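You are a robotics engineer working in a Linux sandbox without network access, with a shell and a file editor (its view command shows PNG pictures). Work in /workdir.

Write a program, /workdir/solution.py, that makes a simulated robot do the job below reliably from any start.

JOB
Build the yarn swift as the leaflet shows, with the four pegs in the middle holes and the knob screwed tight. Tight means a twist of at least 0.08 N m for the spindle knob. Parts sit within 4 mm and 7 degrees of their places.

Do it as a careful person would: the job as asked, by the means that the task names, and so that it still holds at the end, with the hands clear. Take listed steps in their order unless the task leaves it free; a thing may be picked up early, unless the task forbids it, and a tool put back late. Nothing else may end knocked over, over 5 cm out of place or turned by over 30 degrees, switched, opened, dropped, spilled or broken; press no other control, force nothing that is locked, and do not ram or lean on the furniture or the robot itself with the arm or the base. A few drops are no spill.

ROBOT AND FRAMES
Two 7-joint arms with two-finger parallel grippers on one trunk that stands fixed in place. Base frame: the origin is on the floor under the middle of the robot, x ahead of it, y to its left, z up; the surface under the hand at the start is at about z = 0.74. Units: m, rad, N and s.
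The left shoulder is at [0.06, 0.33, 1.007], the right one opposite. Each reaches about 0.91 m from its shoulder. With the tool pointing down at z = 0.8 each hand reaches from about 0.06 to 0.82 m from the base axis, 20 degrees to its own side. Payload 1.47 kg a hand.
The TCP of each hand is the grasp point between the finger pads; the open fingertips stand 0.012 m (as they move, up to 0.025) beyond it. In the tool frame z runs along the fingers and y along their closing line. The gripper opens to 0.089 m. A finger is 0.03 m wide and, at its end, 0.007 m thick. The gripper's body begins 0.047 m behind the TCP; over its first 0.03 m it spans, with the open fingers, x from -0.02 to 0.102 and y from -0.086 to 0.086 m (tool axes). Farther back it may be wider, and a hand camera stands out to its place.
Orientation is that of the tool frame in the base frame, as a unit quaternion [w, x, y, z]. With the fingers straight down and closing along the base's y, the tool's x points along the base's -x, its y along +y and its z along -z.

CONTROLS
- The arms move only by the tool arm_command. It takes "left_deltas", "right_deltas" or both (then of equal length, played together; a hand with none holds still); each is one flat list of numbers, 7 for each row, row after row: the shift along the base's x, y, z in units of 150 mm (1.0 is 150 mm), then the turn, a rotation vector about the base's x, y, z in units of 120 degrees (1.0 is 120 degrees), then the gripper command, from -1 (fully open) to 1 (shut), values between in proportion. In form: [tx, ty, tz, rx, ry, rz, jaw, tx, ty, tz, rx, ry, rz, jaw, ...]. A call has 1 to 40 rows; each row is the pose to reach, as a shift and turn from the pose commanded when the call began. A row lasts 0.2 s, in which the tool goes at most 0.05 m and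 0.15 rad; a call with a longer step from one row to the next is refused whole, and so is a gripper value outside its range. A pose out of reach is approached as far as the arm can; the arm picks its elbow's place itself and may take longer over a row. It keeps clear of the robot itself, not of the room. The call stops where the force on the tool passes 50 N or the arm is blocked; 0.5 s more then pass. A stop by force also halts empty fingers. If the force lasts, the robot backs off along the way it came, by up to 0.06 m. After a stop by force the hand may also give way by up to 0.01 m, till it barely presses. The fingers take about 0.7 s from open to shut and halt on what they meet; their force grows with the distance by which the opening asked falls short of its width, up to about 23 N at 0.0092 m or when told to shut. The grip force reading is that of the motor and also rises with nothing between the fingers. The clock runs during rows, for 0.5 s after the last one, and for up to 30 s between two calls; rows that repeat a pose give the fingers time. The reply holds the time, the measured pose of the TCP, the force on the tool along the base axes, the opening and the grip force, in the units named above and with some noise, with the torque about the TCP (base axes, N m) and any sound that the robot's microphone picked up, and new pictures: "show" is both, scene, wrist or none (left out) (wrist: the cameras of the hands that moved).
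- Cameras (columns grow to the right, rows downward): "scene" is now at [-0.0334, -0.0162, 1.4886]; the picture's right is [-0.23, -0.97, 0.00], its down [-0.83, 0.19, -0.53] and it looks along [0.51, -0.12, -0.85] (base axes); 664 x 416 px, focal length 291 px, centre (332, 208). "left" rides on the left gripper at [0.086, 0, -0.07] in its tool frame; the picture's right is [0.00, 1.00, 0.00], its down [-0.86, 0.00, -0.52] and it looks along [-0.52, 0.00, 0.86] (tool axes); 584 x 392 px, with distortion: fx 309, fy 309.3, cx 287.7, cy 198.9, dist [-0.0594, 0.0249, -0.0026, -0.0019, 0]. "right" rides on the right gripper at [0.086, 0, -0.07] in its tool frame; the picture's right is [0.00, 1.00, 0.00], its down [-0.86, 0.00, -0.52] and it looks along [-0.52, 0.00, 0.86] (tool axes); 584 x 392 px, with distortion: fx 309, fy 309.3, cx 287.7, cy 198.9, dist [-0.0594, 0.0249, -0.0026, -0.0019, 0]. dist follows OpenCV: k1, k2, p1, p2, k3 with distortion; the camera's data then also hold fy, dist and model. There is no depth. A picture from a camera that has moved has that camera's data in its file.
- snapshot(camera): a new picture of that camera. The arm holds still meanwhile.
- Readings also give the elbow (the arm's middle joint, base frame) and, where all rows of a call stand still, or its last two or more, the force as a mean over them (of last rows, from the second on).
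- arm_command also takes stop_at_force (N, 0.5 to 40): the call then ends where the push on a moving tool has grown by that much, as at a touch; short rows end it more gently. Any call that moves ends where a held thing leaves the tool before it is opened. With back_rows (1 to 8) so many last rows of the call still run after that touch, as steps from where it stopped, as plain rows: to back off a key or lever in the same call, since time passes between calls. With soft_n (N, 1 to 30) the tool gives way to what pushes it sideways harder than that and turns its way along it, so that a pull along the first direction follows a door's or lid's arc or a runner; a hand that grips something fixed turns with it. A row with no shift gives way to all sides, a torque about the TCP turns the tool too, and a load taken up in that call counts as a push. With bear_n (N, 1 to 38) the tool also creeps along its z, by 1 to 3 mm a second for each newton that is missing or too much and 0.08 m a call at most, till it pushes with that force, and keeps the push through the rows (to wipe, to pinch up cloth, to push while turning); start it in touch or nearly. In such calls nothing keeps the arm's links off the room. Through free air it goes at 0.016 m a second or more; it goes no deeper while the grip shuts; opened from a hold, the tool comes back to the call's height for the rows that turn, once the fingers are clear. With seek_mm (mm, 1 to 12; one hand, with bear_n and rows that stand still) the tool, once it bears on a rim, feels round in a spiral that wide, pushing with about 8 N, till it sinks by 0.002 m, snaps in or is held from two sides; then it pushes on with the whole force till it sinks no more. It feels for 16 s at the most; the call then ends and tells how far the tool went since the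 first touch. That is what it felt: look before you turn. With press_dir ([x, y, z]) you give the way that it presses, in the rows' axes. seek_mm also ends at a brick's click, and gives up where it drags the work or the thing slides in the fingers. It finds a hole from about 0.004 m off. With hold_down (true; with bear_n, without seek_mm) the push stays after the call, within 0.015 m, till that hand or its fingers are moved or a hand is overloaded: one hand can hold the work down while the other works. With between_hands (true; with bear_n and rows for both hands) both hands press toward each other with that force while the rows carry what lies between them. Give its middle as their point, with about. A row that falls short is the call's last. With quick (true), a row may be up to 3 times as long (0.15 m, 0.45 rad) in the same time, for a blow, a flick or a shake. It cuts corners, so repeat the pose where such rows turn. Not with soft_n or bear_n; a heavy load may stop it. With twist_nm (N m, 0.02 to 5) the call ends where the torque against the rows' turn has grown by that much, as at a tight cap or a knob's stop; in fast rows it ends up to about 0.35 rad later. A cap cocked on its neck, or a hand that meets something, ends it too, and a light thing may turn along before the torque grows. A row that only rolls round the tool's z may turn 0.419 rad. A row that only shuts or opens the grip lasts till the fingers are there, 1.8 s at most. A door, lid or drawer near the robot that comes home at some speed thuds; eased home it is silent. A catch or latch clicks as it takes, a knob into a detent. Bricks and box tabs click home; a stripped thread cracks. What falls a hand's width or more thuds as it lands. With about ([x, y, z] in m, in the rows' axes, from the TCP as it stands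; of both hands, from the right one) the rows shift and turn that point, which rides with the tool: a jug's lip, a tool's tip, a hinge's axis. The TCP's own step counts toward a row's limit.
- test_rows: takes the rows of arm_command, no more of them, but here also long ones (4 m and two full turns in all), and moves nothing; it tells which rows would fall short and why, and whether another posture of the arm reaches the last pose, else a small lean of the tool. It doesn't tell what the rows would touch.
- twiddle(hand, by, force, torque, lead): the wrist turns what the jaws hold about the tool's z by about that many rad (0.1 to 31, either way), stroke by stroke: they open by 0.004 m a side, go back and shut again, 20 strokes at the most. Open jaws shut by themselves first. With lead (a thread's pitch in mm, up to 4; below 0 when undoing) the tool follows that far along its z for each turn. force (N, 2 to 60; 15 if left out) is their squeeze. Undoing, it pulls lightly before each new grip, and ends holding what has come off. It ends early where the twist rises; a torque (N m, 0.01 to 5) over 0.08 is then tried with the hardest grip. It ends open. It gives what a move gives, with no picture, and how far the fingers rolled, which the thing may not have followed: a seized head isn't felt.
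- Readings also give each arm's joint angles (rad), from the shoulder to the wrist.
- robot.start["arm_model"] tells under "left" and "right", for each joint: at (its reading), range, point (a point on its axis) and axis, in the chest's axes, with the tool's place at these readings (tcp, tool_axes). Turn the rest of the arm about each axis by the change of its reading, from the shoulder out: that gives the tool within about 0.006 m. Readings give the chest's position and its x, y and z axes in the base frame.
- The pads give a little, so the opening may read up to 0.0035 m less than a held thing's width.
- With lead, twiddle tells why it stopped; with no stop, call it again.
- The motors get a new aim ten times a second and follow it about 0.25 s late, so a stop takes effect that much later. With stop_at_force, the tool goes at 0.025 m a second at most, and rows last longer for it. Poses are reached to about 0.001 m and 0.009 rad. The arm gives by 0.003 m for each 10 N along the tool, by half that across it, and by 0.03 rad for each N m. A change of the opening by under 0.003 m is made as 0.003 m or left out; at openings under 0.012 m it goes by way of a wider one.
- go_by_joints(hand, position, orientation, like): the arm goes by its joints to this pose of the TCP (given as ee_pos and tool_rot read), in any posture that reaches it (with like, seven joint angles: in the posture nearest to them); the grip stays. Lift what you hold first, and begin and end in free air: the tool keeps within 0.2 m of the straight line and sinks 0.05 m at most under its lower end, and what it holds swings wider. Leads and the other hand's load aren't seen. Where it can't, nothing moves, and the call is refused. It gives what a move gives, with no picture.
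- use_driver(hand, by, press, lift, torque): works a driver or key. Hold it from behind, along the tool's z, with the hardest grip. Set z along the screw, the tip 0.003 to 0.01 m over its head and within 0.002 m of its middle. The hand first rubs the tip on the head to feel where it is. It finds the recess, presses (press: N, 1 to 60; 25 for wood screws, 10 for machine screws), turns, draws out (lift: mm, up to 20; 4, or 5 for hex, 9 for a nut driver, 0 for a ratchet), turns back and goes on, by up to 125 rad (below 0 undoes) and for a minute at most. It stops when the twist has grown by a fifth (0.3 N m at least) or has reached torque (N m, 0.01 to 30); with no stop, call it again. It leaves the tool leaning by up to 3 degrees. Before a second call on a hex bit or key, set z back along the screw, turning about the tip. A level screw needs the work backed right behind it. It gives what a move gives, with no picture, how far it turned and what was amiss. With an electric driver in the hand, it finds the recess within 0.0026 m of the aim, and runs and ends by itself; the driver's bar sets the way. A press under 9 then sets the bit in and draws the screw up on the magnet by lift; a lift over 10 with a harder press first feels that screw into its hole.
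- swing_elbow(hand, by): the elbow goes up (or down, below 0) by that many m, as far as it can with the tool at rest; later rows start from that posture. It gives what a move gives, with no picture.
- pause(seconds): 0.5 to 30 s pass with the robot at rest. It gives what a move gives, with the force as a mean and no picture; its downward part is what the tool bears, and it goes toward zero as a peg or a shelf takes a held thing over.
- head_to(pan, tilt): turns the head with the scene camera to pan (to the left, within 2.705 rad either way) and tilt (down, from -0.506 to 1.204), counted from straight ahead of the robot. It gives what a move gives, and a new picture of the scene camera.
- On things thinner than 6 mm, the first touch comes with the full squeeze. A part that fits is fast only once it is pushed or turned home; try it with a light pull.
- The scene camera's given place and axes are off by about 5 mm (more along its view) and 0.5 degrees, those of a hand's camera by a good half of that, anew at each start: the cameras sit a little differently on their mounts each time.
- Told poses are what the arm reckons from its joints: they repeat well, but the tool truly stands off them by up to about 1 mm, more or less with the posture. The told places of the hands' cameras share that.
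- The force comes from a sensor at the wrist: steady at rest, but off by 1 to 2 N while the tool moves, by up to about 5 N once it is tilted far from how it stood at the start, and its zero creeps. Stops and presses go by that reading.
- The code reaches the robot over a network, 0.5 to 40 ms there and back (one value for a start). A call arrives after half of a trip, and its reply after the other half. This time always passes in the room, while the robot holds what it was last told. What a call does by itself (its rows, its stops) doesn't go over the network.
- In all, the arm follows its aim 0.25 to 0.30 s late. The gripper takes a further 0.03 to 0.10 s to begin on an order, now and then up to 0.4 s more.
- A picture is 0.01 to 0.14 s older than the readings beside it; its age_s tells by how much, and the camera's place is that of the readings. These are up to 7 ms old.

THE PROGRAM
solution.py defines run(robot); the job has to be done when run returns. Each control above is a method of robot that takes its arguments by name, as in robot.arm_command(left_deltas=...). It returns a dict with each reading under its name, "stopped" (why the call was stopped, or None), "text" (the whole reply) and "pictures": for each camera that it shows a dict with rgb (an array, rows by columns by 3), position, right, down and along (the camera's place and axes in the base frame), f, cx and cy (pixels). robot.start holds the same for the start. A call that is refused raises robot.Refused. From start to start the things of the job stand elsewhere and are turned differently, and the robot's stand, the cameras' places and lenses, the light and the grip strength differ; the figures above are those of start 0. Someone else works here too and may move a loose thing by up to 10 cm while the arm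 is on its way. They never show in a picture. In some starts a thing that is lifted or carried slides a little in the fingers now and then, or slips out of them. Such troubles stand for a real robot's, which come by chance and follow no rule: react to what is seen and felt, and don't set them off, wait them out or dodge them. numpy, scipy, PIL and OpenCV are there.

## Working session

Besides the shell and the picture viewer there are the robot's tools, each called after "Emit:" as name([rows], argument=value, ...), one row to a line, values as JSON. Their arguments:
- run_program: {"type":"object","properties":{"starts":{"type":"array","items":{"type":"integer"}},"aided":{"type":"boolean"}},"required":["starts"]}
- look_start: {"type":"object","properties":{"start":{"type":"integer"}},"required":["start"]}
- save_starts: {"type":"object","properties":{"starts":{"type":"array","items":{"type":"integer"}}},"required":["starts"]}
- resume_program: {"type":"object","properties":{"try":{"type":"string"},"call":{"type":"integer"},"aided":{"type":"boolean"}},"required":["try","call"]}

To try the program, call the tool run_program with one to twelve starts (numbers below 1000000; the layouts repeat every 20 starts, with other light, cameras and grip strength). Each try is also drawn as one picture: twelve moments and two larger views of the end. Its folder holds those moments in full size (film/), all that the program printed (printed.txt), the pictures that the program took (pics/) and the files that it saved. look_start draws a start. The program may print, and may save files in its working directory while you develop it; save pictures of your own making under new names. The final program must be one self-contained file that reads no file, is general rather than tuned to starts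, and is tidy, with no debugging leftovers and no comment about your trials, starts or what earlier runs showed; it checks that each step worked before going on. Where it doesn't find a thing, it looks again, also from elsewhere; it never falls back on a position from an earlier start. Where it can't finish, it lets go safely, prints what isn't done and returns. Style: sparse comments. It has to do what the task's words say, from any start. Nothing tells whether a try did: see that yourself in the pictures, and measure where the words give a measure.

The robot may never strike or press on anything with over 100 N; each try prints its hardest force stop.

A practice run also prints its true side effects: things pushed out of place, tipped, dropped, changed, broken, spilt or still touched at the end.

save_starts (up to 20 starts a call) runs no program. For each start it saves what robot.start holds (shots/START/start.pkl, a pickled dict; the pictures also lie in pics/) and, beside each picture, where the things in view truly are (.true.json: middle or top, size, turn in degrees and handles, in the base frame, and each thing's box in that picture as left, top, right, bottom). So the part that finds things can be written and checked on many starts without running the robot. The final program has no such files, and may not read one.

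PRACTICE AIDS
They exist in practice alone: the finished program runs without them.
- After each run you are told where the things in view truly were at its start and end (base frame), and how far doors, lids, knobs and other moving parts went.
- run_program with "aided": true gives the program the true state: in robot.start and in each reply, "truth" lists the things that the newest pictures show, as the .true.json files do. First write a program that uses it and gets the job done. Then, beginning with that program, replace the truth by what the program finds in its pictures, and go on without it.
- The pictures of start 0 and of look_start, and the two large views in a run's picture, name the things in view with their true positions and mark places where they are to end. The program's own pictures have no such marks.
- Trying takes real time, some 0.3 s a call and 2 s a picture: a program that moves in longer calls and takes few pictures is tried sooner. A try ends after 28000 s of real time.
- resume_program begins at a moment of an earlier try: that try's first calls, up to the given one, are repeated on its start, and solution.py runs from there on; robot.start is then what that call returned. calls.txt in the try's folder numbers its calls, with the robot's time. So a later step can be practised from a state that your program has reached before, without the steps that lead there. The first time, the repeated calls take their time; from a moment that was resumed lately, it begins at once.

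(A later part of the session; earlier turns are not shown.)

```bash
cd /workdir; cat src/f_room.py src/g_scene.py
```

```text
# ---------------------------------------------------------------- free space

def distance_map(mask):
    return cv2.distanceTransform(np.uint8(~mask), cv2.DIST_L2, 5) * CELL


def underside(body):
    """Points on a part's outside, in its own frame, for keeping it clear of things."""
    if body.shape.boxes:
        _, length, width, _ = LOOKS[body.name]
        return np.array([(x, y, 0) for x in np.linspace(-length / 2, length / 2, 29) for y in (-width / 2, 0, width / 2)])
    return np.vstack(body.shape.hulls() + [np.outer(np.linspace(0, body.shape.drums[-1][1], 8), UP)])


class Room:
    """The table's top, the leaning leaflets and the other things on it, as the head camera shows them."""
    CLUTTER_HEIGHT, LEAFLET_SLOPE = 0.04, np.radians(58)

    def __init__(self, view, known):
        shown = colours(view)
        green, glare, parts = (a > 0.5 for a in from_above(
            view, [shown['table'], shown['glare'], view.silhouettes(known, 3)], TABLE))
        opened = cv2.morphologyEx(np.uint8(green | parts), cv2.MORPH_OPEN, np.ones((5, 5), np.uint8))
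        _, labels, stats, _ = cv2.connectedComponentsWithStats(opened)
        main = (labels == 1 + stats[1:, cv2.CC_STAT_AREA].argmax()) & green
        corners = cv2.boxPoints(cv2.minAreaRect(cv2.findNonZero(np.uint8(main))))
        top = cv2.fillConvexPoly(np.zeros(green.shape, np.uint8), np.int32(corners.round()), 1) > 0
        self.to_edge = distance_map(~top)
        other = (self.to_edge > 0.012) & ~green & ~parts
        large = cv2.morphologyEx(np.uint8(other), cv2.MORPH_OPEN, np.ones((17, 41), np.uint8))
        _, labels = cv2.connectedComponents(large)
        rear = GRID_X[top].max() - 0.05
        leaflets = np.isin(labels, labels[(large > 0) & (GRID_X > rear)])
        front = np.where(leaflets, GRID_X, rear + 0.15).min(0)
        self.leaflet_front = cv2.erode(front[None], np.ones((1, 21), np.uint8))[0]
        self.to_clutter = distance_map(other & ~glare & (GRID_X < self.leaflet_front))

    def tour(self):
        """Places from which hand cameras see the whole table."""
        x = GRID_X[self.to_edge > 0].min()
        return [np.array([x + ahead, y, TABLE]) for y, ahead in ((0.3, 0.1), (0.3, 0.28), (0.05, 0.28), (0.05, 0.1),
                                                                  (-0.2, 0.1), (-0.2, 0.3), (-0.42, 0.3), (-0.42, 0.1))]

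    def gaps(self, points, bodies):
        """Each point's distance from the nearest thing; all things count as reaching down to the table."""
        i, j = cell_of(points)
        height = points[..., 2] - TABLE
        gap = np.hypot(self.to_clutter[i, j], np.maximum(height - self.CLUTTER_HEIGHT, 0))
        slope = self.LEAFLET_SLOPE
        leaflet = (self.leaflet_front[j] - points[..., 0]) * np.sin(slope) + height * np.cos(slope)
        gap = np.minimum(gap, np.maximum(leaflet, height - 0.27))
        for body in bodies:
            local = apply(inverse(body.T), points)
            if body.T[2, 2] < 0.9:
                hull = np.vstack(body.shape.hulls())
                low, high = hull.min(0), hull.max(0)
                out = np.maximum(np.maximum(low - local, local - high), 0)
                gap = np.minimum(gap, np.linalg.norm(out, axis=-1))
                continue
            for low, high in body.shape.boxes:
                out = np.maximum(local - high, [1, 1, 0] * (low - local) - UP)
                gap = np.minimum(gap, np.linalg.norm(np.maximum(out, 0), axis=-1) + np.minimum(out.max(-1), 0))
            if body.shape.drums:
                out = np.hypot(local[..., 0], local[..., 1]) - max(r for _, _, r in body.shape.drums)
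                over = local[..., 2] - body.shape.drums[-1][1]
                gap = np.minimum(gap, np.hypot(np.maximum(out, 0), np.maximum(over, 0)) + np.minimum(np.maximum(out, over), 0))
        return gap


# ---------------------------------------------------------------- what is where

# height of the underside above the table, and turn from the spindle foot
SEATS = {'spindle foot': (0.0, 0.0), 'cross foot': (0.0, np.pi / 2), 'ring': (0.018, 0.0),
         'lower arm': (0.038, 0.0), 'upper arm': (0.038, np.pi / 2), 'knob': (0.055, 0.0)}
FEET, ARMS = ('spindle foot', 'cross foot'), ('lower arm', 'upper arm')
BARS = FEET + ARMS
LYING = (0.004, 0.004, 0.001, 0.003, 0.003, 0.03)
FINE, WIDE = (9, 6, 4, 2.5, 2, 2), (14, 9, 6, 4, 2.5, 2, 2)


def log(*words):
    pass


def seat_on(foot, name):
    height, turned = SEATS[name]
    return foot @ flat(0, 0, height, turned)


def peg_seats(lower, upper):
    return [arm @ pose([s * MIDDLE_HOLE, 0, ARM[2] - TENON]) for arm in (lower, upper) for s in (-1, 1)]


def rack_seats(holder):
    return [holder @ pose([x * HOLDER_PITCH, y * HOLDER_PITCH, HOLDER[2] - TENON]) for x in (-0.5, 0.5) for y in (-0.5, 0.5)]


def nearest_turn(T, like, period):
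    """T, turned about its own z by whole periods to come nearest to another pose."""
    miss = yaw_of(like) - yaw_of(T)
    return T @ flat(0, 0, 0, miss - wrap(miss, period))


class Scene:
    """The parts and their poses, kept up to date from pictures."""

    def __init__(self):
        self.parts = {name: part(name, flat(0.45, 0, TABLE)) for name in (*SEATS, 'holder')}
        self.pegs = [part('peg', T) for T in rack_seats(self.parts['holder'].T)]
        self.racked, self.built = list(self.pegs), []
        self.lost = [*self.parts.values(), *self.pegs]
        self.room = None

    def bodies(self, *without):
        return [body for body in [*self.parts.values(), *self.pegs] if body not in without and body not in self.lost]

    def company(self, body):
        """The bodies that go where this one goes."""
        if body in self.built:
            return list(self.built)
        if body in self.racked or body.name == 'holder':
            return [self.parts['holder'], *self.racked]
        return [body]

    def lose(self, body):
        self.lost += [other for other in self.company(body) if other not in self.lost]

    def put(self, body, T):
        bodies = self.company(body)
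        Group(bodies, LYING).move(T @ inverse(body.T))
        self.lost = [other for other in self.lost if other not in bodies]

    def seat(self, name):
        T = seat_on(self.parts['spindle foot'].T, name)
        if name == 'upper arm':
            T = flat(*T[:3, 3], yaw_of(self.parts['lower arm'].T) + np.pi / 2)
        return T

    def holes(self):
        return peg_seats(*(self.parts[name].T for name in ARMS))

    def vacant(self, seats):
        return [k for k, T in enumerate(seats) if all(apart(T, peg.T) > 0.01 for peg in self.pegs if peg in self.built + self.racked)]

    def survey(self, view):
        """First guesses for all parts from a picture of the head camera."""
        for notched, plain in (FEET, ARMS):
            pair = [part(plain, T) for score, T in candidates(view, plain, count=2) if score > 0.7]
            for body in pair:
                fit([view], [Group([body], LYING)], reaches=(3, 2, 2))
            pair.sort(key=lambda body: -notch_shows(view, body))
            names = (plain,) if len(pair) == 1 and notch_shows(view, pair[0]) < 0.02 else (notched, plain)
            for name, body in zip(names, pair):
                self.put(self.parts[name], flat(*body.T[:2, 3], TABLE, yaw_of(body.T)))
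        for name, least in (('holder', 0.5), ('ring', 0.6), ('knob', 0.6)):
            for score, T in candidates(view, name, self.bodies(), count=1):
                if score > least:
                    self.put(self.parts[name], T)

    def track(self, view, bodies, spread=LYING, starts=None, reaches=FINE, least=0.65, frame=None):
        """Fits bodies that move as one, from each start; they keep their poses unless the picture bears a fit out."""
        before = [body.T for body in bodies]
        others, best = self.bodies(*bodies), (-1.0, before)
        for start in [before[0]] if starts is None else starts:
            for body, T in zip(bodies, before):
                body.T = start @ inverse(before[0]) @ T
            fit([view], [Group(bodies, spread, frame)], others, reaches)
            best = max(best, (agreement(view, bodies, others), [body.T for body in bodies]), key=lambda pair: pair[0])
            if best[0] > 0.92:
                break
        log('track', view, bodies, others, best)
        for body, T in zip(bodies, best[1] if best[0] >= least else before):
            body.T = T
        return best[0] if best[0] >= least else 0.0

    def guesses(self, view, body, near, period, z=TABLE):
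        """Poses by colour and outline that no other known part explains."""
        others = self.bodies(*self.company(body))
        return [nearest_turn(T, body.T, period) for _, T in candidates(view, body.name, near=near, radius=0.2, z=z)
                if not any(np.linalg.norm(T[:3, 3] - other.T[:3, 3]) < 0.015 for other in others)]

    def spot(self, view, body, near=None):
        """Finds a part in a picture: where it was, else by its colour and outline nearby."""
        if body in self.built:
            return self.spot_swift(view, near)
        bodies = self.company(body)
        lead = bodies[0]
        if not self.track(view, bodies, least=0.75):
            starts = self.guesses(view, lead, lead.T[:3, 3] if near is None else near, np.pi / 2 if lead.name == 'holder' else np.pi)
            if not self.track(view, bodies, starts=[lead.T] + starts, reaches=WIDE):
                return False
        self.put(lead, lead.T)
        return True

    def spot_swift(self, view, near=None):
        """Finds what is built; its arms may have turned on the feet."""
        top = [body for body in self.built if body.name in (*ARMS, 'peg')]
        base = [body for body in self.built if body not in top]
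        if not self.track(view, self.built, least=0.8):
            seen, hidden = (top, base) if top else (base, [])
            lead, before = seen[0], seen[0].T
            starts = [before @ flat(0, 0, 0, a) for a in (0, -0.08, 0.08, -0.16, 0.16, -0.27, -0.4, -0.55, 0.3, 0.5)]
            self.lost += [body for body in hidden if body not in self.lost]
            found = self.track(view, seen, starts=starts, reaches=WIDE, least=0.7)
            if not found:
                period = np.pi / sum(body.name in BARS for body in seen)
                starts = self.guesses(view, lead, before[:3, 3] if near is None else near, period, before[2, 3])
                found = self.track(view, seen, starts=[before] + starts, reaches=WIDE, least=0.6)
            self.lost = [body for body in self.lost if body not in hidden or lead in self.lost]
            if not found:
                return False
            if hidden:
                Group(hidden, LYING).move(pose(lead.T[:3, 3] - before[:3, 3]))
                turned = yaw_of(lead.T) - yaw_of(before)
                starts = [hidden[0].T @ flat(0, 0, 0, a) for a in (turned, 0, turned / 2, turned - 0.12, turned + 0.12)]
                Group(hidden, LYING).move(starts[0] @ inverse(hidden[0].T))
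                self.track(view, hidden, (0.0005, 0.0005, 0.0002, 0.001, 0.001, 0.05), starts, least=0.55)
        self.put(self.built[0], self.built[0].T)
        if top:
            self.track(view, top, (0.0004, 0.0004, 0.0002, 0.001, 0.001, 0.05))
        for body in self.built:
            if body.name in BARS:
                self.track(view, [body], (0.0003, 0.0003, 0.0001, 0.001, 0.001, 0.015), reaches=(3, 2, 2))
        return True

    def glance(self, view, *without):
        """Brings the loose parts that a picture shows up to date."""
        for body in self.parts.values():
            if body not in [*self.built, *self.lost, *without] and view.inside(view.project(body.T[:3, 3]), 30):
                self.spot(view, body)

    def spot_load(self, view, hand):
        """Fits the held part, which may have slid or swung between the pads."""
        body = hand.held
        pads = hand.T @ pose([0, 0, finger_reach(hand.opening) - 0.008])
        before = body.T
        score = self.track(view, [body], (0.001, 0.001, 0.0004, 0.012, 0.01, 0.008), least=0.45, frame=pads)
        if score < 0.72:
            starts = [pads @ pose([x, 0, z], turn([0, swing, 0])) @ inverse(pads) @ before
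                      for swing in (0, 0.1, -0.1, 0.22, -0.22) for z in (0, 0.004, 0.009) for x in (0, 0.006, -0.006)]
            score = self.track(view, [body], (0.003, 0.001, 0.003, 0.012, 0.06, 0.008), starts, WIDE, max(score + 0.1, 0.6), pads) or score
        hand.hold = inverse(hand.T) @ body.T
        log('hold', body.name, score, hand.hold[:3, 3] * 1000, np.degrees(turn_vector((inverse(before) @ body.T)[:3, :3])))
        return score

    def seated(self, view, body, seat, slack=0.0):
        """Whether the picture shows the part at its seat, or up to slack above it."""
        if not self.track(view, [body], (0.002, 0.002, 0.003, 0.02, 0.02, 0.03), least=0.55):
            return False
        miss = inverse(seat) @ body.T
        log('seated', body.name, miss[:3, 3] * 1000, np.degrees(lean_of(miss)), np.degrees(wrap(yaw_of(miss), np.pi)))
        askew = body.name in BARS and abs(wrap(yaw_of(miss), np.pi)) > 0.09
        return np.hypot(*miss[:2, 3]) < 0.003 and -0.004 < miss[2, 3] < 0.003 + slack and lean_of(miss) < 0.09 and not askew
```

```bash
cd /workdir; cat src/h_plan.py dbg.py off.py
```

```text
# ---------------------------------------------------------------- planning

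# width between the fingers, and how high on the part the fingertips are set
GRIPS = {'spindle foot': (0.036, 0.003), 'cross foot': (0.036, 0.003), 'lower arm': (0.030, 0.003),
         'upper arm': (0.030, 0.003), 'ring': (0.046, 0.004), 'knob': (0.030, 0.005), 'peg': (0.015, 0.058)}
OFF_CENTRE, JAW_PLAY = 0.039, 0.014
Plan = namedtuple('Plan', 'cost hand hold grasp goal place')


def holds(name):
    """Ways to hold an upright part: (cost, the part's pose in the tool frame)."""
    width, height = GRIPS[name]
    tips = pose([0, 0, -finger_reach(width)])
    if name in BARS:
        return [(cost, inverse(downward(x * np.cos(yaw), 0, height, yaw) @ tips))
                for x, cost in ((OFF_CENTRE, 0.0), (-OFF_CENTRE, 0.5)) for yaw in (0, np.pi)]
    return [(lean * 2, inverse(downward(0, 0, height, 0) @ pose([0, 0, 0], turn([0, -lean, 0])) @ tips))
            for lean in ((0.0, 0.25, 0.5) if name == 'peg' else (0.0,))]


def spins(T, name):
    """The poses that are the same as T for this part."""
    count = 2 if name in BARS else 24
    return [T @ flat(0, 0, 0, 2 * np.pi * k / count) for k in range(count)]


class Planner:
    def __init__(self, scene, hands):
        self.scene, self.hands = scene, hands

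    def gap(self, hand, poses, opening):
        """The least distance of the gripper and its load from everything, over these poses."""
        points = gripper_points(opening)
        if hand.held:
            points = np.vstack([points, apply(hand.hold, underside(hand.held))])
        points = np.vstack([apply(T, points) for T in poses])
        return min(self.scene.room.gaps(points, self.scene.bodies(hand.held)).min(), points[:, 2].min() - TABLE)

    def route(self, hand, target):
        """The corners of a level way that clears everything; loads are carried low, empty hands go high."""
        lowest = max(hand.T[2, 3], target[2, 3])
        if not hand.held and apart(hand.T, target) > 0.03:
            lowest = max(lowest, TABLE + 0.17)
        routes = []
        for back in (0.0, 0.1, 0.2):
            for z in np.arange(lowest, max(1.1, lowest + 0.01), 0.015):
                stops = [at_height(hand.T, z), at_height(target, z)]
                if back:
                    stops[1:1] = [shifted(T, [max(min(0.3 - T[0, 3], 0), -back), 0, 0]) for T in stops]
                poses = stops[:1] + [T for a, b in zip(stops, stops[1:]) for T in hand.line(a, b, 0.012)]
                slack = min(hand.slack(T) for T in poses) - min(0, hand.slack(hand.T), hand.slack(target))
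                routes.append((min(self.gap(hand, poses, hand.opening), 0.025 + 3 * slack), stops))
                if routes[-1][0] >= 0.02:
                    return stops
        gap, stops = max(routes, key=lambda route: route[0])
        return stops if gap > 0.003 else None

    def viewpoint(self, hands, place, yaw=None, height=0.19):
        """A hand, and a pose from which its camera sees a place well."""
        options = []
        for hand in hands:
            for turned in np.arange(0, 2 * np.pi, np.pi / 8) + (yaw or 0):
                for lean in (0.0, 0.3):
                    for ahead in (0.0, 0.04, -0.04, -0.1):
                        T = downward(*place[:2], TABLE + height, turned) @ pose([0, 0, 0], turn([0, -lean, 0])) @ pose([ahead, 0, 0])
                        wish = abs(hand.wrist(T)) * 0.02 if yaw is None else abs(wrap(turned - yaw)) * 0.2
                        cost = wish + lean + abs(ahead) - 10 * min(hand.slack(T), 0.02) + 0.1 * apart(T, hand.T)
                        options.append((cost, hand, T))
        for _, hand, T in sorted(options, key=lambda option: option[0]):
            if hand.slack(T) > 0 and self.gap(hand, [T], 0.089) > 0.025:
                return hand, T
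        return None

    def rate(self, hand, poses, body):
        """The cost of each tool pose for holding a part."""
        points = gripper_points(GRIPS[body.name][0] + JAW_PLAY)
        gaps = self.scene.room.gaps(np.array([apply(T, points) for T in poses]), self.scene.bodies(body)).min(1)
        slack = np.array([min(hand.slack(T), hand.slack(shifted(T, UP * 0.09))) for T in poses])
        cost = 30 * np.maximum(0.02 - gaps, 0) + 12 * np.maximum(0.05 - slack, 0) + 0.03 * np.abs([hand.wrist(T) for T in poses])
        return np.where((gaps > 0.002) & (slack > 0), cost, np.inf)

    def is_free(self, body, goal, support):
        return self.scene.room.gaps(apply(goal, underside(body)), self.scene.bodies(body, *support)).min() > 0.004

    def transfer(self, body, goals, support=()):
        """The best plan for taking a part to one of the goals, or None."""
        free = [(k, T) for k, goal in enumerate(goals) if self.is_free(body, goal, support) for T in spins(goal, body.name)]
        starts = [body.T] if body.name in BARS else spins(body.T, body.name)
        best = None
        for hand in self.hands if free else ():
            for cost, hold in holds(body.name):
                if best and cost >= best.cost:
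                    continue
                a = self.rate(hand, [T @ inverse(hold) for T in starts], body)
                b = self.rate(hand, [T @ inverse(hold) for _, T in free], body)
                total = cost + a.min() + b.min()
                if total < (best.cost if best else np.inf):
                    k, place = free[b.argmin()]
                    grasp = starts[a.argmin()] @ inverse(hold)
                    best = Plan(total, hand, inverse(grasp) @ body.T, grasp, k, place @ inverse(starts[a.argmin()]) @ body.T)
        return best

    def rehearse(self, site, move_foot):
        """The cost of building the whole swift at a site, going through the steps in thought."""
        scene = self.scene
        before = [(body, body.T) for body in scene.bodies()]
        total, placed = 0.0, []
        steps = [(scene.parts[name], seat_on(site, name)) for name in SEATS]
        steps += zip(scene.pegs, peg_seats(*(seat_on(site, name) for name in ARMS)))
        for body, goal in steps:
            if move_foot or body.name != 'spindle foot':
                plan = self.transfer(body, [goal], placed)
                total += plan.cost if plan else 20
            body.T = goal
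            placed.append(body)
        for body, T in before:
            body.T = T
        return total

    def site(self):
        """A better place for the spindle foot, or None if it lies well."""
        scene, room = self.scene, self.scene.room
        foot, cross, holder = (scene.parts[name] for name in (*FEET, 'holder'))
        x, y, yaw = (a.ravel() for a in np.meshgrid(np.arange(0.25, 0.68, 0.01), np.arange(-0.3, 0.35, 0.01), np.arange(0, np.pi, np.pi / 18)))
        x, y, yaw = np.r_[foot.T[0, 3], x], np.r_[foot.T[1, 3], y], np.r_[yaw_of(foot.T), yaw]

        def along(field, half, *turns):
            t = np.linspace(-half, half, 15)[:, None]
            return np.min([field[cell_of(np.dstack([x + t * np.cos(yaw + a), y + t * np.sin(yaw + a)]))].min(0) for a in turns], 0)

        def field(height, bodies):
            return room.gaps(np.dstack([GRID_X, GRID_Y, np.full(GRID_X.shape, TABLE + height)]), bodies)

        low = np.minimum(field(0, scene.bodies(foot, cross)), room.to_edge)
        tall = field(0.038, [holder, *scene.pegs])
        feet = np.minimum(along(np.minimum(low, field(0, [cross])), 0.1, 0), along(low, 0.1, np.pi / 2)) - 0.021
        arms = np.minimum(along(np.minimum(tall, field(0, [scene.parts['knob']])), 0.15, 0, np.pi / 2),
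                          along(field(0, [scene.parts['upper arm']]), 0.15, 0)) - 0.018
        creep = along(tall, 0.15, -0.2, -0.4, np.pi / 2 - 0.2, np.pi / 2 - 0.4) - 0.018
        sweep = tall[cell_of(np.stack([x, y], 1))] - 0.16
        reach = [np.hypot(x - hand.shoulder[0], y - hand.shoulder[1]) for hand in self.hands]
        cost = (40 * np.maximum(0.035 - feet, 0) + 25 * np.maximum(0.04 - arms, 0) + 25 * np.maximum(0.025 - creep, 0)
                + 5 * np.maximum(0.02 - sweep, 0) + 10 * np.maximum(reach[0] - 0.58, 0) + 10 * np.maximum(reach[1] - 0.52, 0)
                + 0.3 * np.hypot(x - x[0], y - y[0]) + 0.7)
        cost[0] -= 0.7
        cost[(feet < 0.008) | (arms < 0.008)] = np.inf
        options = [(np.inf, None)]
        for _ in range(12):
            k = cost.argmin()
            if np.isinf(cost[k]) or len(options) > 4 and min(total for total, _ in options) < 20:
                break
            site = flat(x[k], y[k], TABLE, yaw[k]) if k else foot.T
            options.append((cost[k] + self.rehearse(site, k > 0), site if k else None))
            log('site', k, x[k], y[k], np.degrees(yaw[k]), feet[k], arms[k], sweep[k], cost[k], options[-1][0])
            cost[(np.hypot(x - x[k], y - y[k]) < 0.025) & (np.abs(wrap(yaw - yaw[k], np.pi)) < 0.2)] = np.inf
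        return min(options, key=lambda option: option[0])[1]

    def clearings(self, body, near, count=12):
        """Poses on the open table for a part, away from the swift and nearest first."""
        scene = self.scene
        x, y, yaw = (a.ravel() for a in np.meshgrid(np.arange(0.2, 0.7, 0.02), np.arange(-0.4, 0.45, 0.02), np.arange(0, np.pi, np.pi / 8)))
        field = np.minimum(scene.room.gaps(np.dstack([GRID_X, GRID_Y, np.full(GRID_X.shape, TABLE)]), scene.bodies(body)), scene.room.to_edge)
        if scene.built and body not in scene.built:
            field = np.minimum(field, np.hypot(GRID_X - scene.built[0].T[0, 3], GRID_Y - scene.built[0].T[1, 3]) - 0.14)
        t = np.linspace(-0.5, 0.5, 15)[:, None] * LOOKS[body.name][1] * (LOOKS[body.name][2] > 0)
        gap = field[cell_of(np.dstack([x + t * np.cos(yaw), y + t * np.sin(yaw)]))].min(0) - GRIPS[body.name][0] / 2
        cost = 30 * np.maximum(0.045 - gap, 0) + np.hypot(x - near[0], y - near[1])
        poses = []
        while len(poses) < count:
            k = cost.argmin()
            poses.append(flat(x[k], y[k], TABLE, yaw[k]))
            cost[np.hypot(x - x[k], y - y[k]) < 0.03] = np.inf
        return poses


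import pickle as _pk, os as _os, time as _time, builtins as _bi, traceback as _tb
np.set_printoptions(precision=2, suppress=True, linewidth=220)
_n = [0]
_clock = [0.0, 0]
_job = [None]
_logf = open('log.txt', 'w')
def _out(*w):
    _bi.print(*w, file=_logf, flush=True)
def print(*w):
    _out('#%d PRINT' % _clock[1], *w); _bi.print('#%d' % _clock[1], *w)
def _draw(view, bodies, others, k=2):
    im = cv2.resize(view.rgb[..., ::-1], None, fx=k, fy=k, interpolation=cv2.INTER_CUBIC)
    for b in bodies:
        p, px, n = view.edges(b, list(bodies) + list(others))
        if len(p) == 0: continue
        o, c = view.search(px, n, 2.5)
        for q, oo, cc in zip(px, o, c):
            cv2.circle(im, tuple(np.round(((q + 0.5) * k - 0.5) * 16).astype(int)), 18, (0, 255, 0) if abs(oo) < 0.6 and cc > 6 else (0, 255, 255) if abs(oo) < 1.2 and cc > 6 else (0, 0, 255), -1, cv2.LINE_AA, 4)
    return im
def _state(job):
    sc = job.scene; all_ = [*sc.parts.values(), *sc.pegs]
    ix = lambda l: [all_.index(b) for b in l]
    return dict(T=[b.T for b in all_], built=ix(sc.built), racked=ix(sc.racked), lost=ix(sc.lost),
                room={k: (np.float16(v) if isinstance(v, np.ndarray) and v.ndim == 2 else v) for k, v in vars(sc.room).items()} if sc.room else None,
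                job={k: v for k, v in vars(job).items() if isinstance(v, (bool, int, float, np.bool_))},
                hands=[dict(mount=h.mount.T, calibrated=h.calibrated, jaw=h.jaw, hold=h.hold, T=h.T, opening=h.opening, held=all_.index(h.held) if h.held else None) for h in job.hands])
def _restore(job, st):
    sc = job.scene; all_ = [*sc.parts.values(), *sc.pegs]
    for b, T in zip(all_, st['T']): b.T = T
    sc.built, sc.racked, sc.lost = ([all_[i] for i in st[k]] for k in ('built', 'racked', 'lost'))
    if st['room']:
        sc.room = Room.__new__(Room); vars(sc.room).update({k: (np.float32(v) if isinstance(v, np.ndarray) else v) for k, v in st['room'].items()})
    vars(job).update(st['job'])
    for h, d in zip(job.hands, st['hands']):
        h.mount.T, h.calibrated, h.jaw, h.hold = d['mount'], d['calibrated'], d['jaw'], d['hold']
        h.held = None if d['held'] is None else all_[d['held']]
_states = {}
_rooms = {}
def _checkpoint():
    st = _state(_job[0]); key = id(_job[0].scene.room)
    if st['room']: st['room'] = _rooms.setdefault(key, (st['room'], _job[0].scene.room))[0]
    _states[_clock[1]] = st
def log(*w):
    if w[0] == 'track':
        _, view, bodies, others, (score, Ts) = w
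        for b, T in zip(bodies, Ts): b.T = T
        _n[0] += 1
        _out('   [%d] track %s%s %.2f' % (_n[0], bodies[0].name, '+%d' % (len(bodies) - 1) if len(bodies) > 1 else '', score), bodies[0].T[:3, 3].round(4) * 1000, '%.1f' % np.degrees(yaw_of(bodies[0].T)))
        if score < 0.7 and not (len(bodies) == 1 and bodies[0] in _job[0].scene.built and bodies[0].name in BARS):
            cv2.imwrite('t%03d.jpg' % _n[0], _draw(view, bodies, others), [cv2.IMWRITE_JPEG_QUALITY, 80])
        return
    if w[0] == 'step': _checkpoint()
    _out('#%d %.0fs' % (_clock[1], _clock[0]), *[round(float(x), 3) if isinstance(x, (float, np.floating)) else x for x in w])
class _Proxy:
    def __init__(s, r): s.__dict__['r'] = r
    def __getattr__(s, k):
        f = getattr(s.r, k)
        if k in ('start', 'Refused'): return f
        def g(**kw):
            out = f(**kw); _clock[1] += 1; _clock[0] = out.get('clock', _clock[0])
            extra = [l for l in out['text'].split('\n') if not l.startswith(('left', 'right', 'chest', 'head', 'clock', 'taken'))]
            extra = [l for l in extra if 'changed by as much' not in l and 'torque grew' not in l]
            if extra: _out('   !!', _clock[1], k, extra)
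            if k == 'snapshot': _checkpoint()
            return out
        return g
_RESUME = None
def run(robot):
    t0 = _time.time()
    job = _job[0] = Job(_Proxy(robot))
    try:
        if _RESUME:
            _restore(job, _pk.load(open('/workdir/runs/%s/states.pkl' % _RESUME[0], 'rb'))[_RESUME[1]]); _clock[1] = _RESUME[1]
            for h in job.hands: h.note(robot.start)
            if '_resumed' in globals(): _resumed(job)
        else:
            job.wake()
        job.build()
    finally:
        _pk.dump(_states, open('states.pkl', 'wb'))
        _out('wall %.0f s, cpu %.0f s' % (_time.time() - t0, _time.process_time()))
import glob, json, sys, os, pickle
for n in sorted(glob.glob('/workdir/src/[a-z]_*.py')): exec(compile(open(n).read(), n, 'exec'))
np.set_printoptions(precision=3, suppress=True, linewidth=200)
def pic(path, mount=None, fingers=()):
    d = json.load(open(path + '.json')); d['rgb'] = cv2.imread(path + '.png')[..., ::-1].copy()
    return View(d, mount or Body(None, np.eye(4)), fingers)
def draw(view, bodies, others=(), k=2):
    im = cv2.resize(view.rgb[..., ::-1], None, fx=k, fy=k, interpolation=cv2.INTER_CUBIC)
    for b in bodies:
        p, px, n = view.edges(b, list(bodies) + list(others))
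        if len(p) == 0: continue
        o, c = view.search(px, n, 2.5)
        for q, oo, cc in zip(px, o, c):
            cv2.circle(im, tuple(np.round(((q + 0.5) * k - 0.5) * 16).astype(int)), 18, (0, 255, 0) if abs(oo) < 0.6 and cc > 6 else (0, 255, 255) if abs(oo) < 1.2 and cc > 6 else (0, 0, 255), -1, cv2.LINE_AA, 4)
    return im
```

```bash
cd /workdir; cat src/i_job.py
```

```text
# ---------------------------------------------------------------- the job

PITCH, PRESS, TIGHT, STROKE = 0.00125, 9.0, 0.08, 1.9


class Trouble(Exception):
    """A step didn't go as planned and has to be looked at anew."""


class Job:
    def __init__(self, robot):
        self.robot = robot
        self.hands = [Hand(robot, side) for side in ('left', 'right')]
        self.scene = Scene()
        self.planner = Planner(self.scene, self.hands)
        self.tight = self.checked = False

    # ------------------------------------------------------------ moving about

    def wake(self):
        """Draws both hands back from the start, before anything is known of the table."""
        for hand in self.hands:
            back = np.array([0.34, hand.sign * max(0.36, abs(hand.T[1, 3]) - 0.15), 1.05]) - hand.T[:3, 3]
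            count = int(np.linalg.norm(back) / 0.04) + 1
            hand.follow([shifted(hand.T, back * k / count) for k in range(1, count + 1)])
            hand.straighten(hand.rest)

    def travel(self, hand, target):
        """Up, across and down to the target, with the other hand out of the way."""
        if target is not hand.rest:
            self.park(self.hands[hand is self.hands[0]])
        stops = self.planner.route(hand, target)
        if stops is None:
            raise Trouble(f'no free way for the {hand.side} arm')
        poses = hand.line(hand.T, stops[0], 0.025) if stops[0][2, 3] > hand.T[2, 3] + 0.001 else []
        for a, b in zip(stops, stops[1:]):
            poses += poses[-1:] + hand.line(a, b, 0.035)
        if stops[-1][2, 3] > target[2, 3] + 0.001:
            poses += poses[-1:] + hand.line(stops[-1], target, 0.02)
        stopped = hand.follow(poses + poses[-1:])
        self.check_hold(hand)
        if stopped or np.abs(hand.T - target).max() > 0.04 or np.linalg.norm(hand.T[:3, 3] - target[:3, 3]) > 0.008:
            raise Trouble(f"the {hand.side} arm didn't get there")

    def park(self, hand):
        if apart(hand.T, hand.rest) > 0.02:
            self.travel(hand, hand.rest)
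        if not hand.held and hand.twisted():
            hand.straighten(hand.rest)

    # ------------------------------------------------------------ looking

    def overview(self):
        for hand in self.hands if self.scene.room else ():
            self.park(hand)
        return View(self.robot.head_to(pan=0.0, tilt=1.0)['pictures']['scene'], Body(None, np.eye(4)))

    def look_at(self, place, hands=None, yaw=None, height=0.19):
        found = self.planner.viewpoint(hands or self.hands, place, yaw, height)
        if not found:
            raise Trouble('no hand can look there')
        self.travel(*found)
        return found[0].look()

    def survey(self):
        view = self.overview()
        self.scene.survey(view)
        self.scene.room = Room(view, self.scene.bodies())

    def calibrate(self, hand):
        """Fits the camera's true place on the hand from views of one bar from several sides."""
        scene = self.scene
        bars = [scene.parts[name] for name in BARS[1:] if scene.parts[name] not in scene.lost]
        if not bars:
            return self.find(scene.parts['cross foot'])
        body = min(bars, key=lambda bar: abs(np.hypot(*(bar.T[:2, 3] - hand.shoulder[:2])) - 0.4) + 0.1 * (bar.name in FEET))
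        views = []
        for wrist, height in ((-1.9, 0.19), (-0.3, 0.15), (1.5, 0.17)):
            before = body.T
            views.append(self.look_at(body.T[:3, 3], [hand], hand.bearing(body.T) + np.pi + wrist, height))
            if not scene.spot(views[-1], body):
                scene.lose(body)
                raise Trouble(f'the {body.name} is not where it was')
            if len(views) > 1 and apart(before, body.T) > 0.012:
                raise Trouble(f'the {body.name} was moved')
            body.T = flat(*body.T[:2, 3], TABLE, yaw_of(body.T))
        fit(views, [Group([body], (0.004, 0.004, 0, 0, 0, 0.03))], scene.bodies(body), (16, 12, 8, 6, 4, 2.5, 2, 2),
            mount_spread=[0.003] * 3 + [0.006] * 3)
        scores = [agreement(view, [body], scene.bodies(body)) for view in views]
        log('cal', hand.mount.T[:3, 3] * 1000, np.degrees(turn_vector(hand.mount.T[:3, :3])), np.array(scores))
        if min(scores) < 0.65:
            hand.mount.T = np.eye(4)
            raise Trouble(f"the {hand.side} camera's views don't agree")
        hand.calibrated = True
        for view in views:
            scene.glance(view, body)

    def find(self, body):
        """Looks for a part: where it was last, where the head camera suspects it, then all over the table."""
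        scene = self.scene
        lead = scene.company(body)[0]

        def places():
            yield lead.T[:3, 3]
            for _, T in candidates(self.overview(), lead.name, scene.bodies()):
                yield T[:3, 3]
            yield from scene.room.tour()

        for place in places():
            if self.planner.viewpoint(self.hands, place, height=0.24):
                if scene.spot(self.look_at(place, height=0.24), lead, place):
                    scene.room = Room(self.overview(), scene.bodies())
                    return
        raise Trouble(f"the {lead.name} can't be found")

    # ------------------------------------------------------------ handling

    def check_hold(self, hand):
        body = hand.held
        if body and hand.opening < GRIPS[body.name][0] - 0.006:
            hand.held = None
            body.T = flat(*body.T[:2, 3], TABLE, yaw_of(body.T))
            self.scene.lose(body)
            raise Trouble(f'the {body.name} slipped out of the fingers')

    def reach_for(self, hand, body, hold):
        """Sets the open fingers round a part, looking on the way; False if it has to be planned anew."""
        scene = self.scene
        hand.grip(GRIPS[body.name][0] + JAW_PLAY)
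        grasp = body.T @ inverse(hold)
        heights = [z for z in (0.16, 0.12, 0.09) if hand.slack(shifted(grasp, UP * z)) > 0.005]
        for height in heights[:1] + [0.05]:
            planned = body.T
            self.travel(hand, shifted(grasp, UP * height))
            view = hand.look()
            if not scene.spot(view, body):
                if height < 0.1 and heights:
                    return False
                scene.lose(body)
                raise Trouble(f'the {body.name} is not where it was')
            if height > 0.1:
                scene.glance(view, *scene.company(body))
            if apart(planned, body.T) > 0.006 or np.abs(planned - body.T).max() > 0.08:
                return False
            grasp = body.T @ inverse(hold)
        if self.planner.rate(hand, [grasp], body)[0] == np.inf:
            return False
        hand.move(at_height(grasp, hand.T[2, 3]), shifted(grasp, UP * 0.035), step=0.015, rest=0)
        if hand.move(grasp, step=0.004, stop_at_force=4):
            raise Trouble(f'the fingers met something at the {body.name}')
        return bool(scene.track(hand.look(), scene.company(body), (0.001, 0.001, 0.0005, 0.002, 0.002, 0.01), least=0.5))

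    def pick(self, body, goals):
        """Takes a part up so that it can be put at one of the goals."""
        scene = self.scene
        for _ in range(5):
            plan = self.planner.transfer(body, goals, scene.built)
            if not plan:
                raise Trouble(f'no way to take the {body.name}')
            hand = plan.hand
            log('plan', body.name, plan.cost, hand.side, plan.grasp[:3, 3], yaw_of(plan.grasp), lean_of(plan.grasp))
            if hand.twisted():
                self.park(hand)
            if self.reach_for(hand, body, plan.hold):
                break
        else:
            scene.lose(body)
            raise Trouble(f"can't get at the {body.name}")
        hand.grip(0)
        if abs(hand.opening - GRIPS[body.name][0] + 0.001) > 0.004:
            scene.lose(body)
            raise Trouble(f"the fingers didn't shut on the {body.name}")
        hand.held, hand.hold = body, inverse(hand.T) @ body.T
        hand.hold[1, 3] = plan.hold[1, 3]
        if body in scene.racked:
            scene.racked.remove(body)
        hand.move(shifted(hand.T, UP * 0.025), step=0.005)
        self.check_hold(hand)
        scene.spot_load(hand.look(), hand)
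        return plan

    def release(self, hand):
        """Opens the fingers a little and draws them up."""
        body, hand.held = hand.held, None
        if hand.jaw == 1:
            hand.grip((GRIPS[body.name][0] if body else hand.opening) + JAW_PLAY)
        hand.move(shifted(hand.T, UP * 0.035), step=0.007, rest=0)

    def set_down(self, hand, goal):
        """Puts the held part on the table."""
        self.travel(hand, shifted(goal @ inverse(hand.hold), UP * 0.03))
        self.scene.spot_load(hand.look(), hand)
        target = goal @ inverse(hand.hold)
        hand.move(at_height(target, hand.T[2, 3]), shifted(target, UP * 0.02), step=0.006, rest=0)
        hand.move(shifted(target, -UP * 0.005), step=0.002, rest=0, stop_at_force=3)
        self.check_hold(hand)
        self.release(hand)

    def line_up(self, hand, goal, support, height):
        """Brings the held part to a height over its seat, seeing both in one picture; gives the tool's pose at the seat."""
        scene = self.scene
        for _ in range(5):
            view = hand.look()
            self.check_hold(hand)
            if not scene.spot_load(view, hand):
                raise Trouble(f"the {hand.held.name} can't be made out between the fingers")
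            if not scene.spot(view, support):
                self.travel(hand, at_height(hand.T, max(hand.T[2, 3], TABLE + 0.2)))
                if not scene.spot(hand.look(), support):
                    scene.lose(support)
                    raise Trouble(f'the {support.name} is not where it was')
            target = goal() @ inverse(hand.hold)
            miss = hand.held.T[:3, 3] - goal()[:3, 3] - UP * height
            log('miss', miss * 1000, np.degrees(turn_vector(hand.held.T[:3, :3] @ goal()[:3, :3].T)))
            if np.hypot(*miss[:2]) > 0.008:
                if not self.planner.is_free(hand.held, goal(), scene.company(support)):
                    raise Trouble(f'there is no room for the {hand.held.name}')
                self.travel(hand, shifted(target, UP * (height + 0.03)))
                continue
            hand.move(at_height(target, hand.T[2, 3]), shifted(target, UP * height), step=0.006)
            if np.abs(miss).max() < 0.0015 and np.abs(hand.held.T - shifted(goal(), UP * height)).max() < 0.02:
                break
        return target

    def lower(self, hand, goal, support, height, short=0.0):
        """Lowers the held part from a height onto its seat, or till it rests at most short above it."""
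        self.travel(hand, shifted(goal() @ inverse(hand.hold), UP * (height + 0.025)))
        for _ in range(4):
            target = self.line_up(hand, goal, support, height)
            beyond = 0.001 if hand.held.name == 'peg' else 0.003
            hand.move(at_height(target, hand.T[2, 3]), shifted(target, -UP * beyond), step=0.0015, rest=0, stop_at_force=3)
            self.check_hold(hand)
            left = hand.T[2, 3] - target[2, 3]
            log('lowered', left * 1000, hand.force, bool(hand.reply['stopped']))
            if left < 0.002 + short:
                return
            height = height if hand.held.name == 'peg' else left + 0.004
            hand.move(shifted(hand.T, UP * (height - left)), step=0.003)
        raise Trouble(f"the {hand.held.name} doesn't go home")

    def confirm(self, hand, body, goal, slack=0.0):
        """Looks whether a part that was let go sits where it belongs, and counts it as built."""
        scene = self.scene
        for turned in (0.0, 1.2):
            view = self.look_at(body.T[:3, 3], [hand], yaw_of(hand.T) + turned, 0.21 if body.name == 'peg' else 0.18)
            before = goal()
            if scene.spot_swift(view):
                body.T = goal() @ inverse(before) @ body.T
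                if scene.seated(view, body, goal(), slack):
                    body.T = at_height(goal(), body.T[2, 3]) if slack else body.T if body.name in BARS else goal()
                    scene.built.append(body)
                    scene.glance(view)
                    return
        scene.lose(body)
        raise Trouble(f"the {body.name} doesn't sit right")

    # ------------------------------------------------------------ the steps

    def lay_foot(self):
        scene, foot = self.scene, self.scene.parts['spindle foot']
        site = self.planner.site()
        if site is not None:
            plan = self.pick(foot, [site])
            self.set_down(plan.hand, plan.place)
        before = foot.T
        view = self.look_at(foot.T[:3, 3])
        if not scene.spot(view, foot):
            scene.lose(foot)
            raise Trouble('the spindle foot is not where it was')
        scene.glance(view, foot)
        if apart(before, foot.T) < 0.012:
            scene.built.append(foot)

    def mount(self, name):
        """Threads a part onto the spindle."""
        scene, body = self.scene, self.scene.parts[name]
        plan = self.pick(body, [scene.seat(name)])
        hand, spin = plan.hand, inverse(scene.seat(name)) @ plan.place
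        height = SPINDLE + 0.004 - SEATS[name][0] - {'cross foot': FOOT[2] / 2, 'upper arm': ARM[2] / 2}.get(name, 0)
        slack = 0.009 if name == 'knob' else 0.0
        self.lower(hand, lambda: scene.seat(name) @ spin, scene.built[0], height, slack)
        if name == 'knob':
            self.stroke(hand)
        self.release(hand)
        self.confirm(hand, body, lambda: scene.seat(name) @ spin, slack)

    def stroke(self, hand):
        """Turns the knob as far as the wrist goes; the push keeps the feet from turning along. Tells whether it got stiff."""
        angle = max(hand.wrist(hand.T) + STROKE, 0.3)
        count = int(angle / 0.3) + 1
        return hand.follow([pose(hand.T[:3, 3], turn(-UP * angle * k / count) @ hand.T[:3, :3]) for k in range(1, count + 1)],
                           bear_n=PRESS, twist_nm=0.07)

    def tighten(self, hand, zero):
        """Turns on in small steps and gives the highest twist that the knob bore."""
        best = 0.0
        for k in range(10):
            hand.follow([pose(hand.T[:3, 3], turn(-UP * 0.025 * i) @ hand.T[:3, :3]) for i in (1, 2)],
                        bear_n=PRESS + 3 * (k > 5), hold_down=True)
            best = max(best, hand.twist() - zero)
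            log('twist', best, hand.force, hand.T[:3, 3] * 1000)
            if best > 1.55 * TIGHT or k > 2 and best < 0.5 * TIGHT:
                break
        return best

    def screw(self):
        scene, knob = self.scene, self.scene.parts['knob']
        hold = holds('knob')[0][1]

        def grasp(hand, wrist):
            place = at_height(scene.seat('knob'), knob.T[2, 3])
            return flat(*place[:3, 3], hand.bearing(place) + np.pi + wrist) @ inverse(hold)

        hand = min(self.hands, key=lambda hand: self.planner.rate(hand, [grasp(hand, w) for w in np.linspace(-STROKE, STROKE, 9)], knob).max()
                   + apart(hand.T, knob.T))
        hand.grip(GRIPS['knob'][0] + JAW_PLAY)
        self.travel(hand, shifted(grasp(hand, STROKE), UP * 0.04))
        for _ in range(22):
            view = hand.look()
            if not scene.spot_swift(view):
                scene.lose(knob)
                raise Trouble('the swift is not where it was')
            if not scene.track(view, [knob], (0.0004, 0.0004, 0.001, 0.001, 0.001, 0), least=0.5):
                scene.built.remove(knob)
                scene.lose(knob)
                raise Trouble('the knob is not on the spindle')
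            target = grasp(hand, STROKE)
            log('knob', (knob.T[:3, 3] - scene.seat('knob')[:3, 3]) * 1000, np.degrees(yaw_of(scene.built[0].T)), apart(target, hand.T) * 1000)
            if apart(target, hand.T) > 0.006:
                self.travel(hand, shifted(target, UP * 0.04))
                continue
            if hand.move(at_height(target, hand.T[2, 3]), target, step=0.004, stop_at_force=4):
                raise Trouble('the fingers met something at the knob')
            zero = hand.twist()
            hand.grip(0)
            twist = self.tighten(hand, zero) if self.stroke(hand) else 0.0
            knob.T = at_height(knob.T, max(knob.T[2, 3] - PITCH * STROKE / np.pi, scene.seat('knob')[2, 3]))
            hand.jaw = -0.05
            hand.move(shifted(hand.T, UP * 0.006), rest=2)
            if twist > 1.2 * TIGHT:
                self.release(hand)
                scene.built.remove(knob)
                self.confirm(hand, knob, lambda: scene.seat('knob'))
                self.tight = True
                return
            hand.move(shifted(grasp(hand, STROKE), UP * 0.002))
        raise Trouble("the knob doesn't get tight")

    def plant(self):
        """Sets one more peg into a middle hole."""
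        scene = self.scene
        vacant = scene.vacant(scene.holes())
        peg = min((peg for peg in scene.pegs if peg not in scene.built), key=lambda peg: (peg in scene.racked, peg.T[0, 3]))
        plan = self.pick(peg, [scene.holes()[k] for k in vacant])
        hand, hole = plan.hand, vacant[plan.goal]
        spin = inverse(scene.holes()[hole]) @ plan.place
        self.lower(hand, lambda: scene.holes()[hole] @ spin, scene.built[0], TENON + 0.017)
        self.release(hand)
        self.confirm(hand, peg, lambda: scene.holes()[hole] @ spin)

    def square_arms(self, miss):
        """Turns the arms on the spindle, to stand over the feet."""
        scene = self.scene
        options = []
        for arm in (scene.parts[name] for name in ARMS):
            for yaw in (0, np.pi):
                hold = inverse(flat(0, 0, 0, yaw) @ downward(0.062, 0, 0.003, 0) @ pose([0, 0, -finger_reach(ARM[1])]))
                poses = [arm.T @ flat(0, 0, 0, -a) @ inverse(hold) for a in (0, miss)]
                options += [(self.planner.rate(hand, poses, arm).max() + apart(hand.T, arm.T), hand, arm, hold) for hand in self.hands]
        cost, hand, arm, hold = min(options, key=lambda option: option[0])
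        if np.isinf(cost) or not self.reach_for(hand, arm, hold):
            raise Trouble("can't get at the arms")
        hand.grip(0)
        hold, start = inverse(hand.T) @ arm.T, arm.T
        count = int(abs(miss) / 0.03) + 1
        hand.follow([start @ flat(0, 0, 0, -miss * k / count) @ inverse(hold) for k in range(1, count + 1)], stop_at_force=8)
        Group([body for body in scene.built if body.name in (*ARMS, 'peg')], LYING).move(hand.T @ hold @ inverse(start))
        self.release(hand)

    def inspect(self):
        """Looks the whole swift over from two sides; whatever is amiss becomes a step to do again."""
        scene = self.scene
        centre = scene.built[0].T
        doubtful = [body for body in scene.built if body.name in ('peg', 'knob')]
        for k in range(3):
            view = self.look_at(centre[:3, 3], yaw=yaw_of(nearest_turn(centre, flat(0, 0, 0, np.pi), np.pi / 2)) + (0.3, -1.2, 1.2)[k], height=0.24)
            if not scene.spot_swift(view):
                scene.lose(scene.built[0])
                raise Trouble('the swift is not where it was')
            for body in list(doubtful):
                seat = body.T
                if scene.seated(view, body, seat):
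                    doubtful.remove(body)
                body.T = seat
            if k and not doubtful:
                break
        for body in doubtful:
            scene.built.remove(body)
            scene.lose(body)
            self.tight &= body.name != 'knob'
        miss = np.mean([wrap(yaw_of(scene.parts[arm].T) - yaw_of(scene.parts[foot].T), np.pi) for arm, foot in zip(ARMS, FEET)])
        log('inspect', len(doubtful), np.degrees(miss))
        if abs(miss) > 0.05:
            self.square_arms(miss)
        else:
            self.checked = not doubtful

    def steps(self):
        """What is left to do, in order, as (words, action)."""
        scene = self.scene
        if not scene.room:
            yield 'look over the table', self.survey
        for hand in self.hands:
            if not hand.calibrated:
                yield f'check the {hand.side} camera', lambda: self.calibrate(hand)
        for body in scene.lost:
            yield f'find the {body.name}', lambda: self.find(body)
        if not scene.built:
            yield 'lay the spindle foot', self.lay_foot
        for name in list(SEATS)[1:]:
            if scene.parts[name] not in scene.built:
                yield f'put the {name} on', lambda: self.mount(name)
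        if not self.tight:
            yield 'screw the knob tight', self.screw
        for peg in scene.pegs:
            if peg not in scene.built:
                yield 'set a peg', self.plant
        if not self.checked:
            yield 'check the swift', self.inspect

    def let_go(self):
        """Puts down whatever is held and takes the fingers clear."""
        scene = self.scene
        for hand in self.hands:
            body = hand.held
            if body:
                goals = [T for goal in self.planner.clearings(body, hand.T[:3, 3]) for T in spins(goal, body.name)]
                costs = self.planner.rate(hand, [T @ inverse(hand.hold) for T in goals], body) + 0.02 * np.arange(len(goals)) / len(goals)
                try:
                    self.set_down(hand, goals[costs.argmin()])
                except Trouble:
                    hand.move(at_height(hand.T, TABLE + 0.02), step=0.003, rest=0, stop_at_force=3)
                    scene.lose(body)
            if hand.T[2, 3] < TABLE + 0.15 or hand.jaw == 1:
                self.release(hand)

    def build(self):
        setbacks = {}
        while step := next(self.steps(), None):
            words, action = step
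            log('step', words)
            try:
                action()
            except (Trouble, self.robot.Refused) as trouble:
                print(f'{words}: {trouble}')
                self.let_go()
                key = words, len(self.scene.built)
                setbacks[key] = setbacks.get(key, 0) + 1
                if setbacks[key] > 4:
                    break
        for hand in self.hands:
            self.park(hand)
        left = [words for words, _ in self.steps()]
        print('Not done: ' + '; '.join(left) if left else 'The yarn swift is built.')


def run(robot):
    job = Job(robot)
    job.wake()
    job.build()
```

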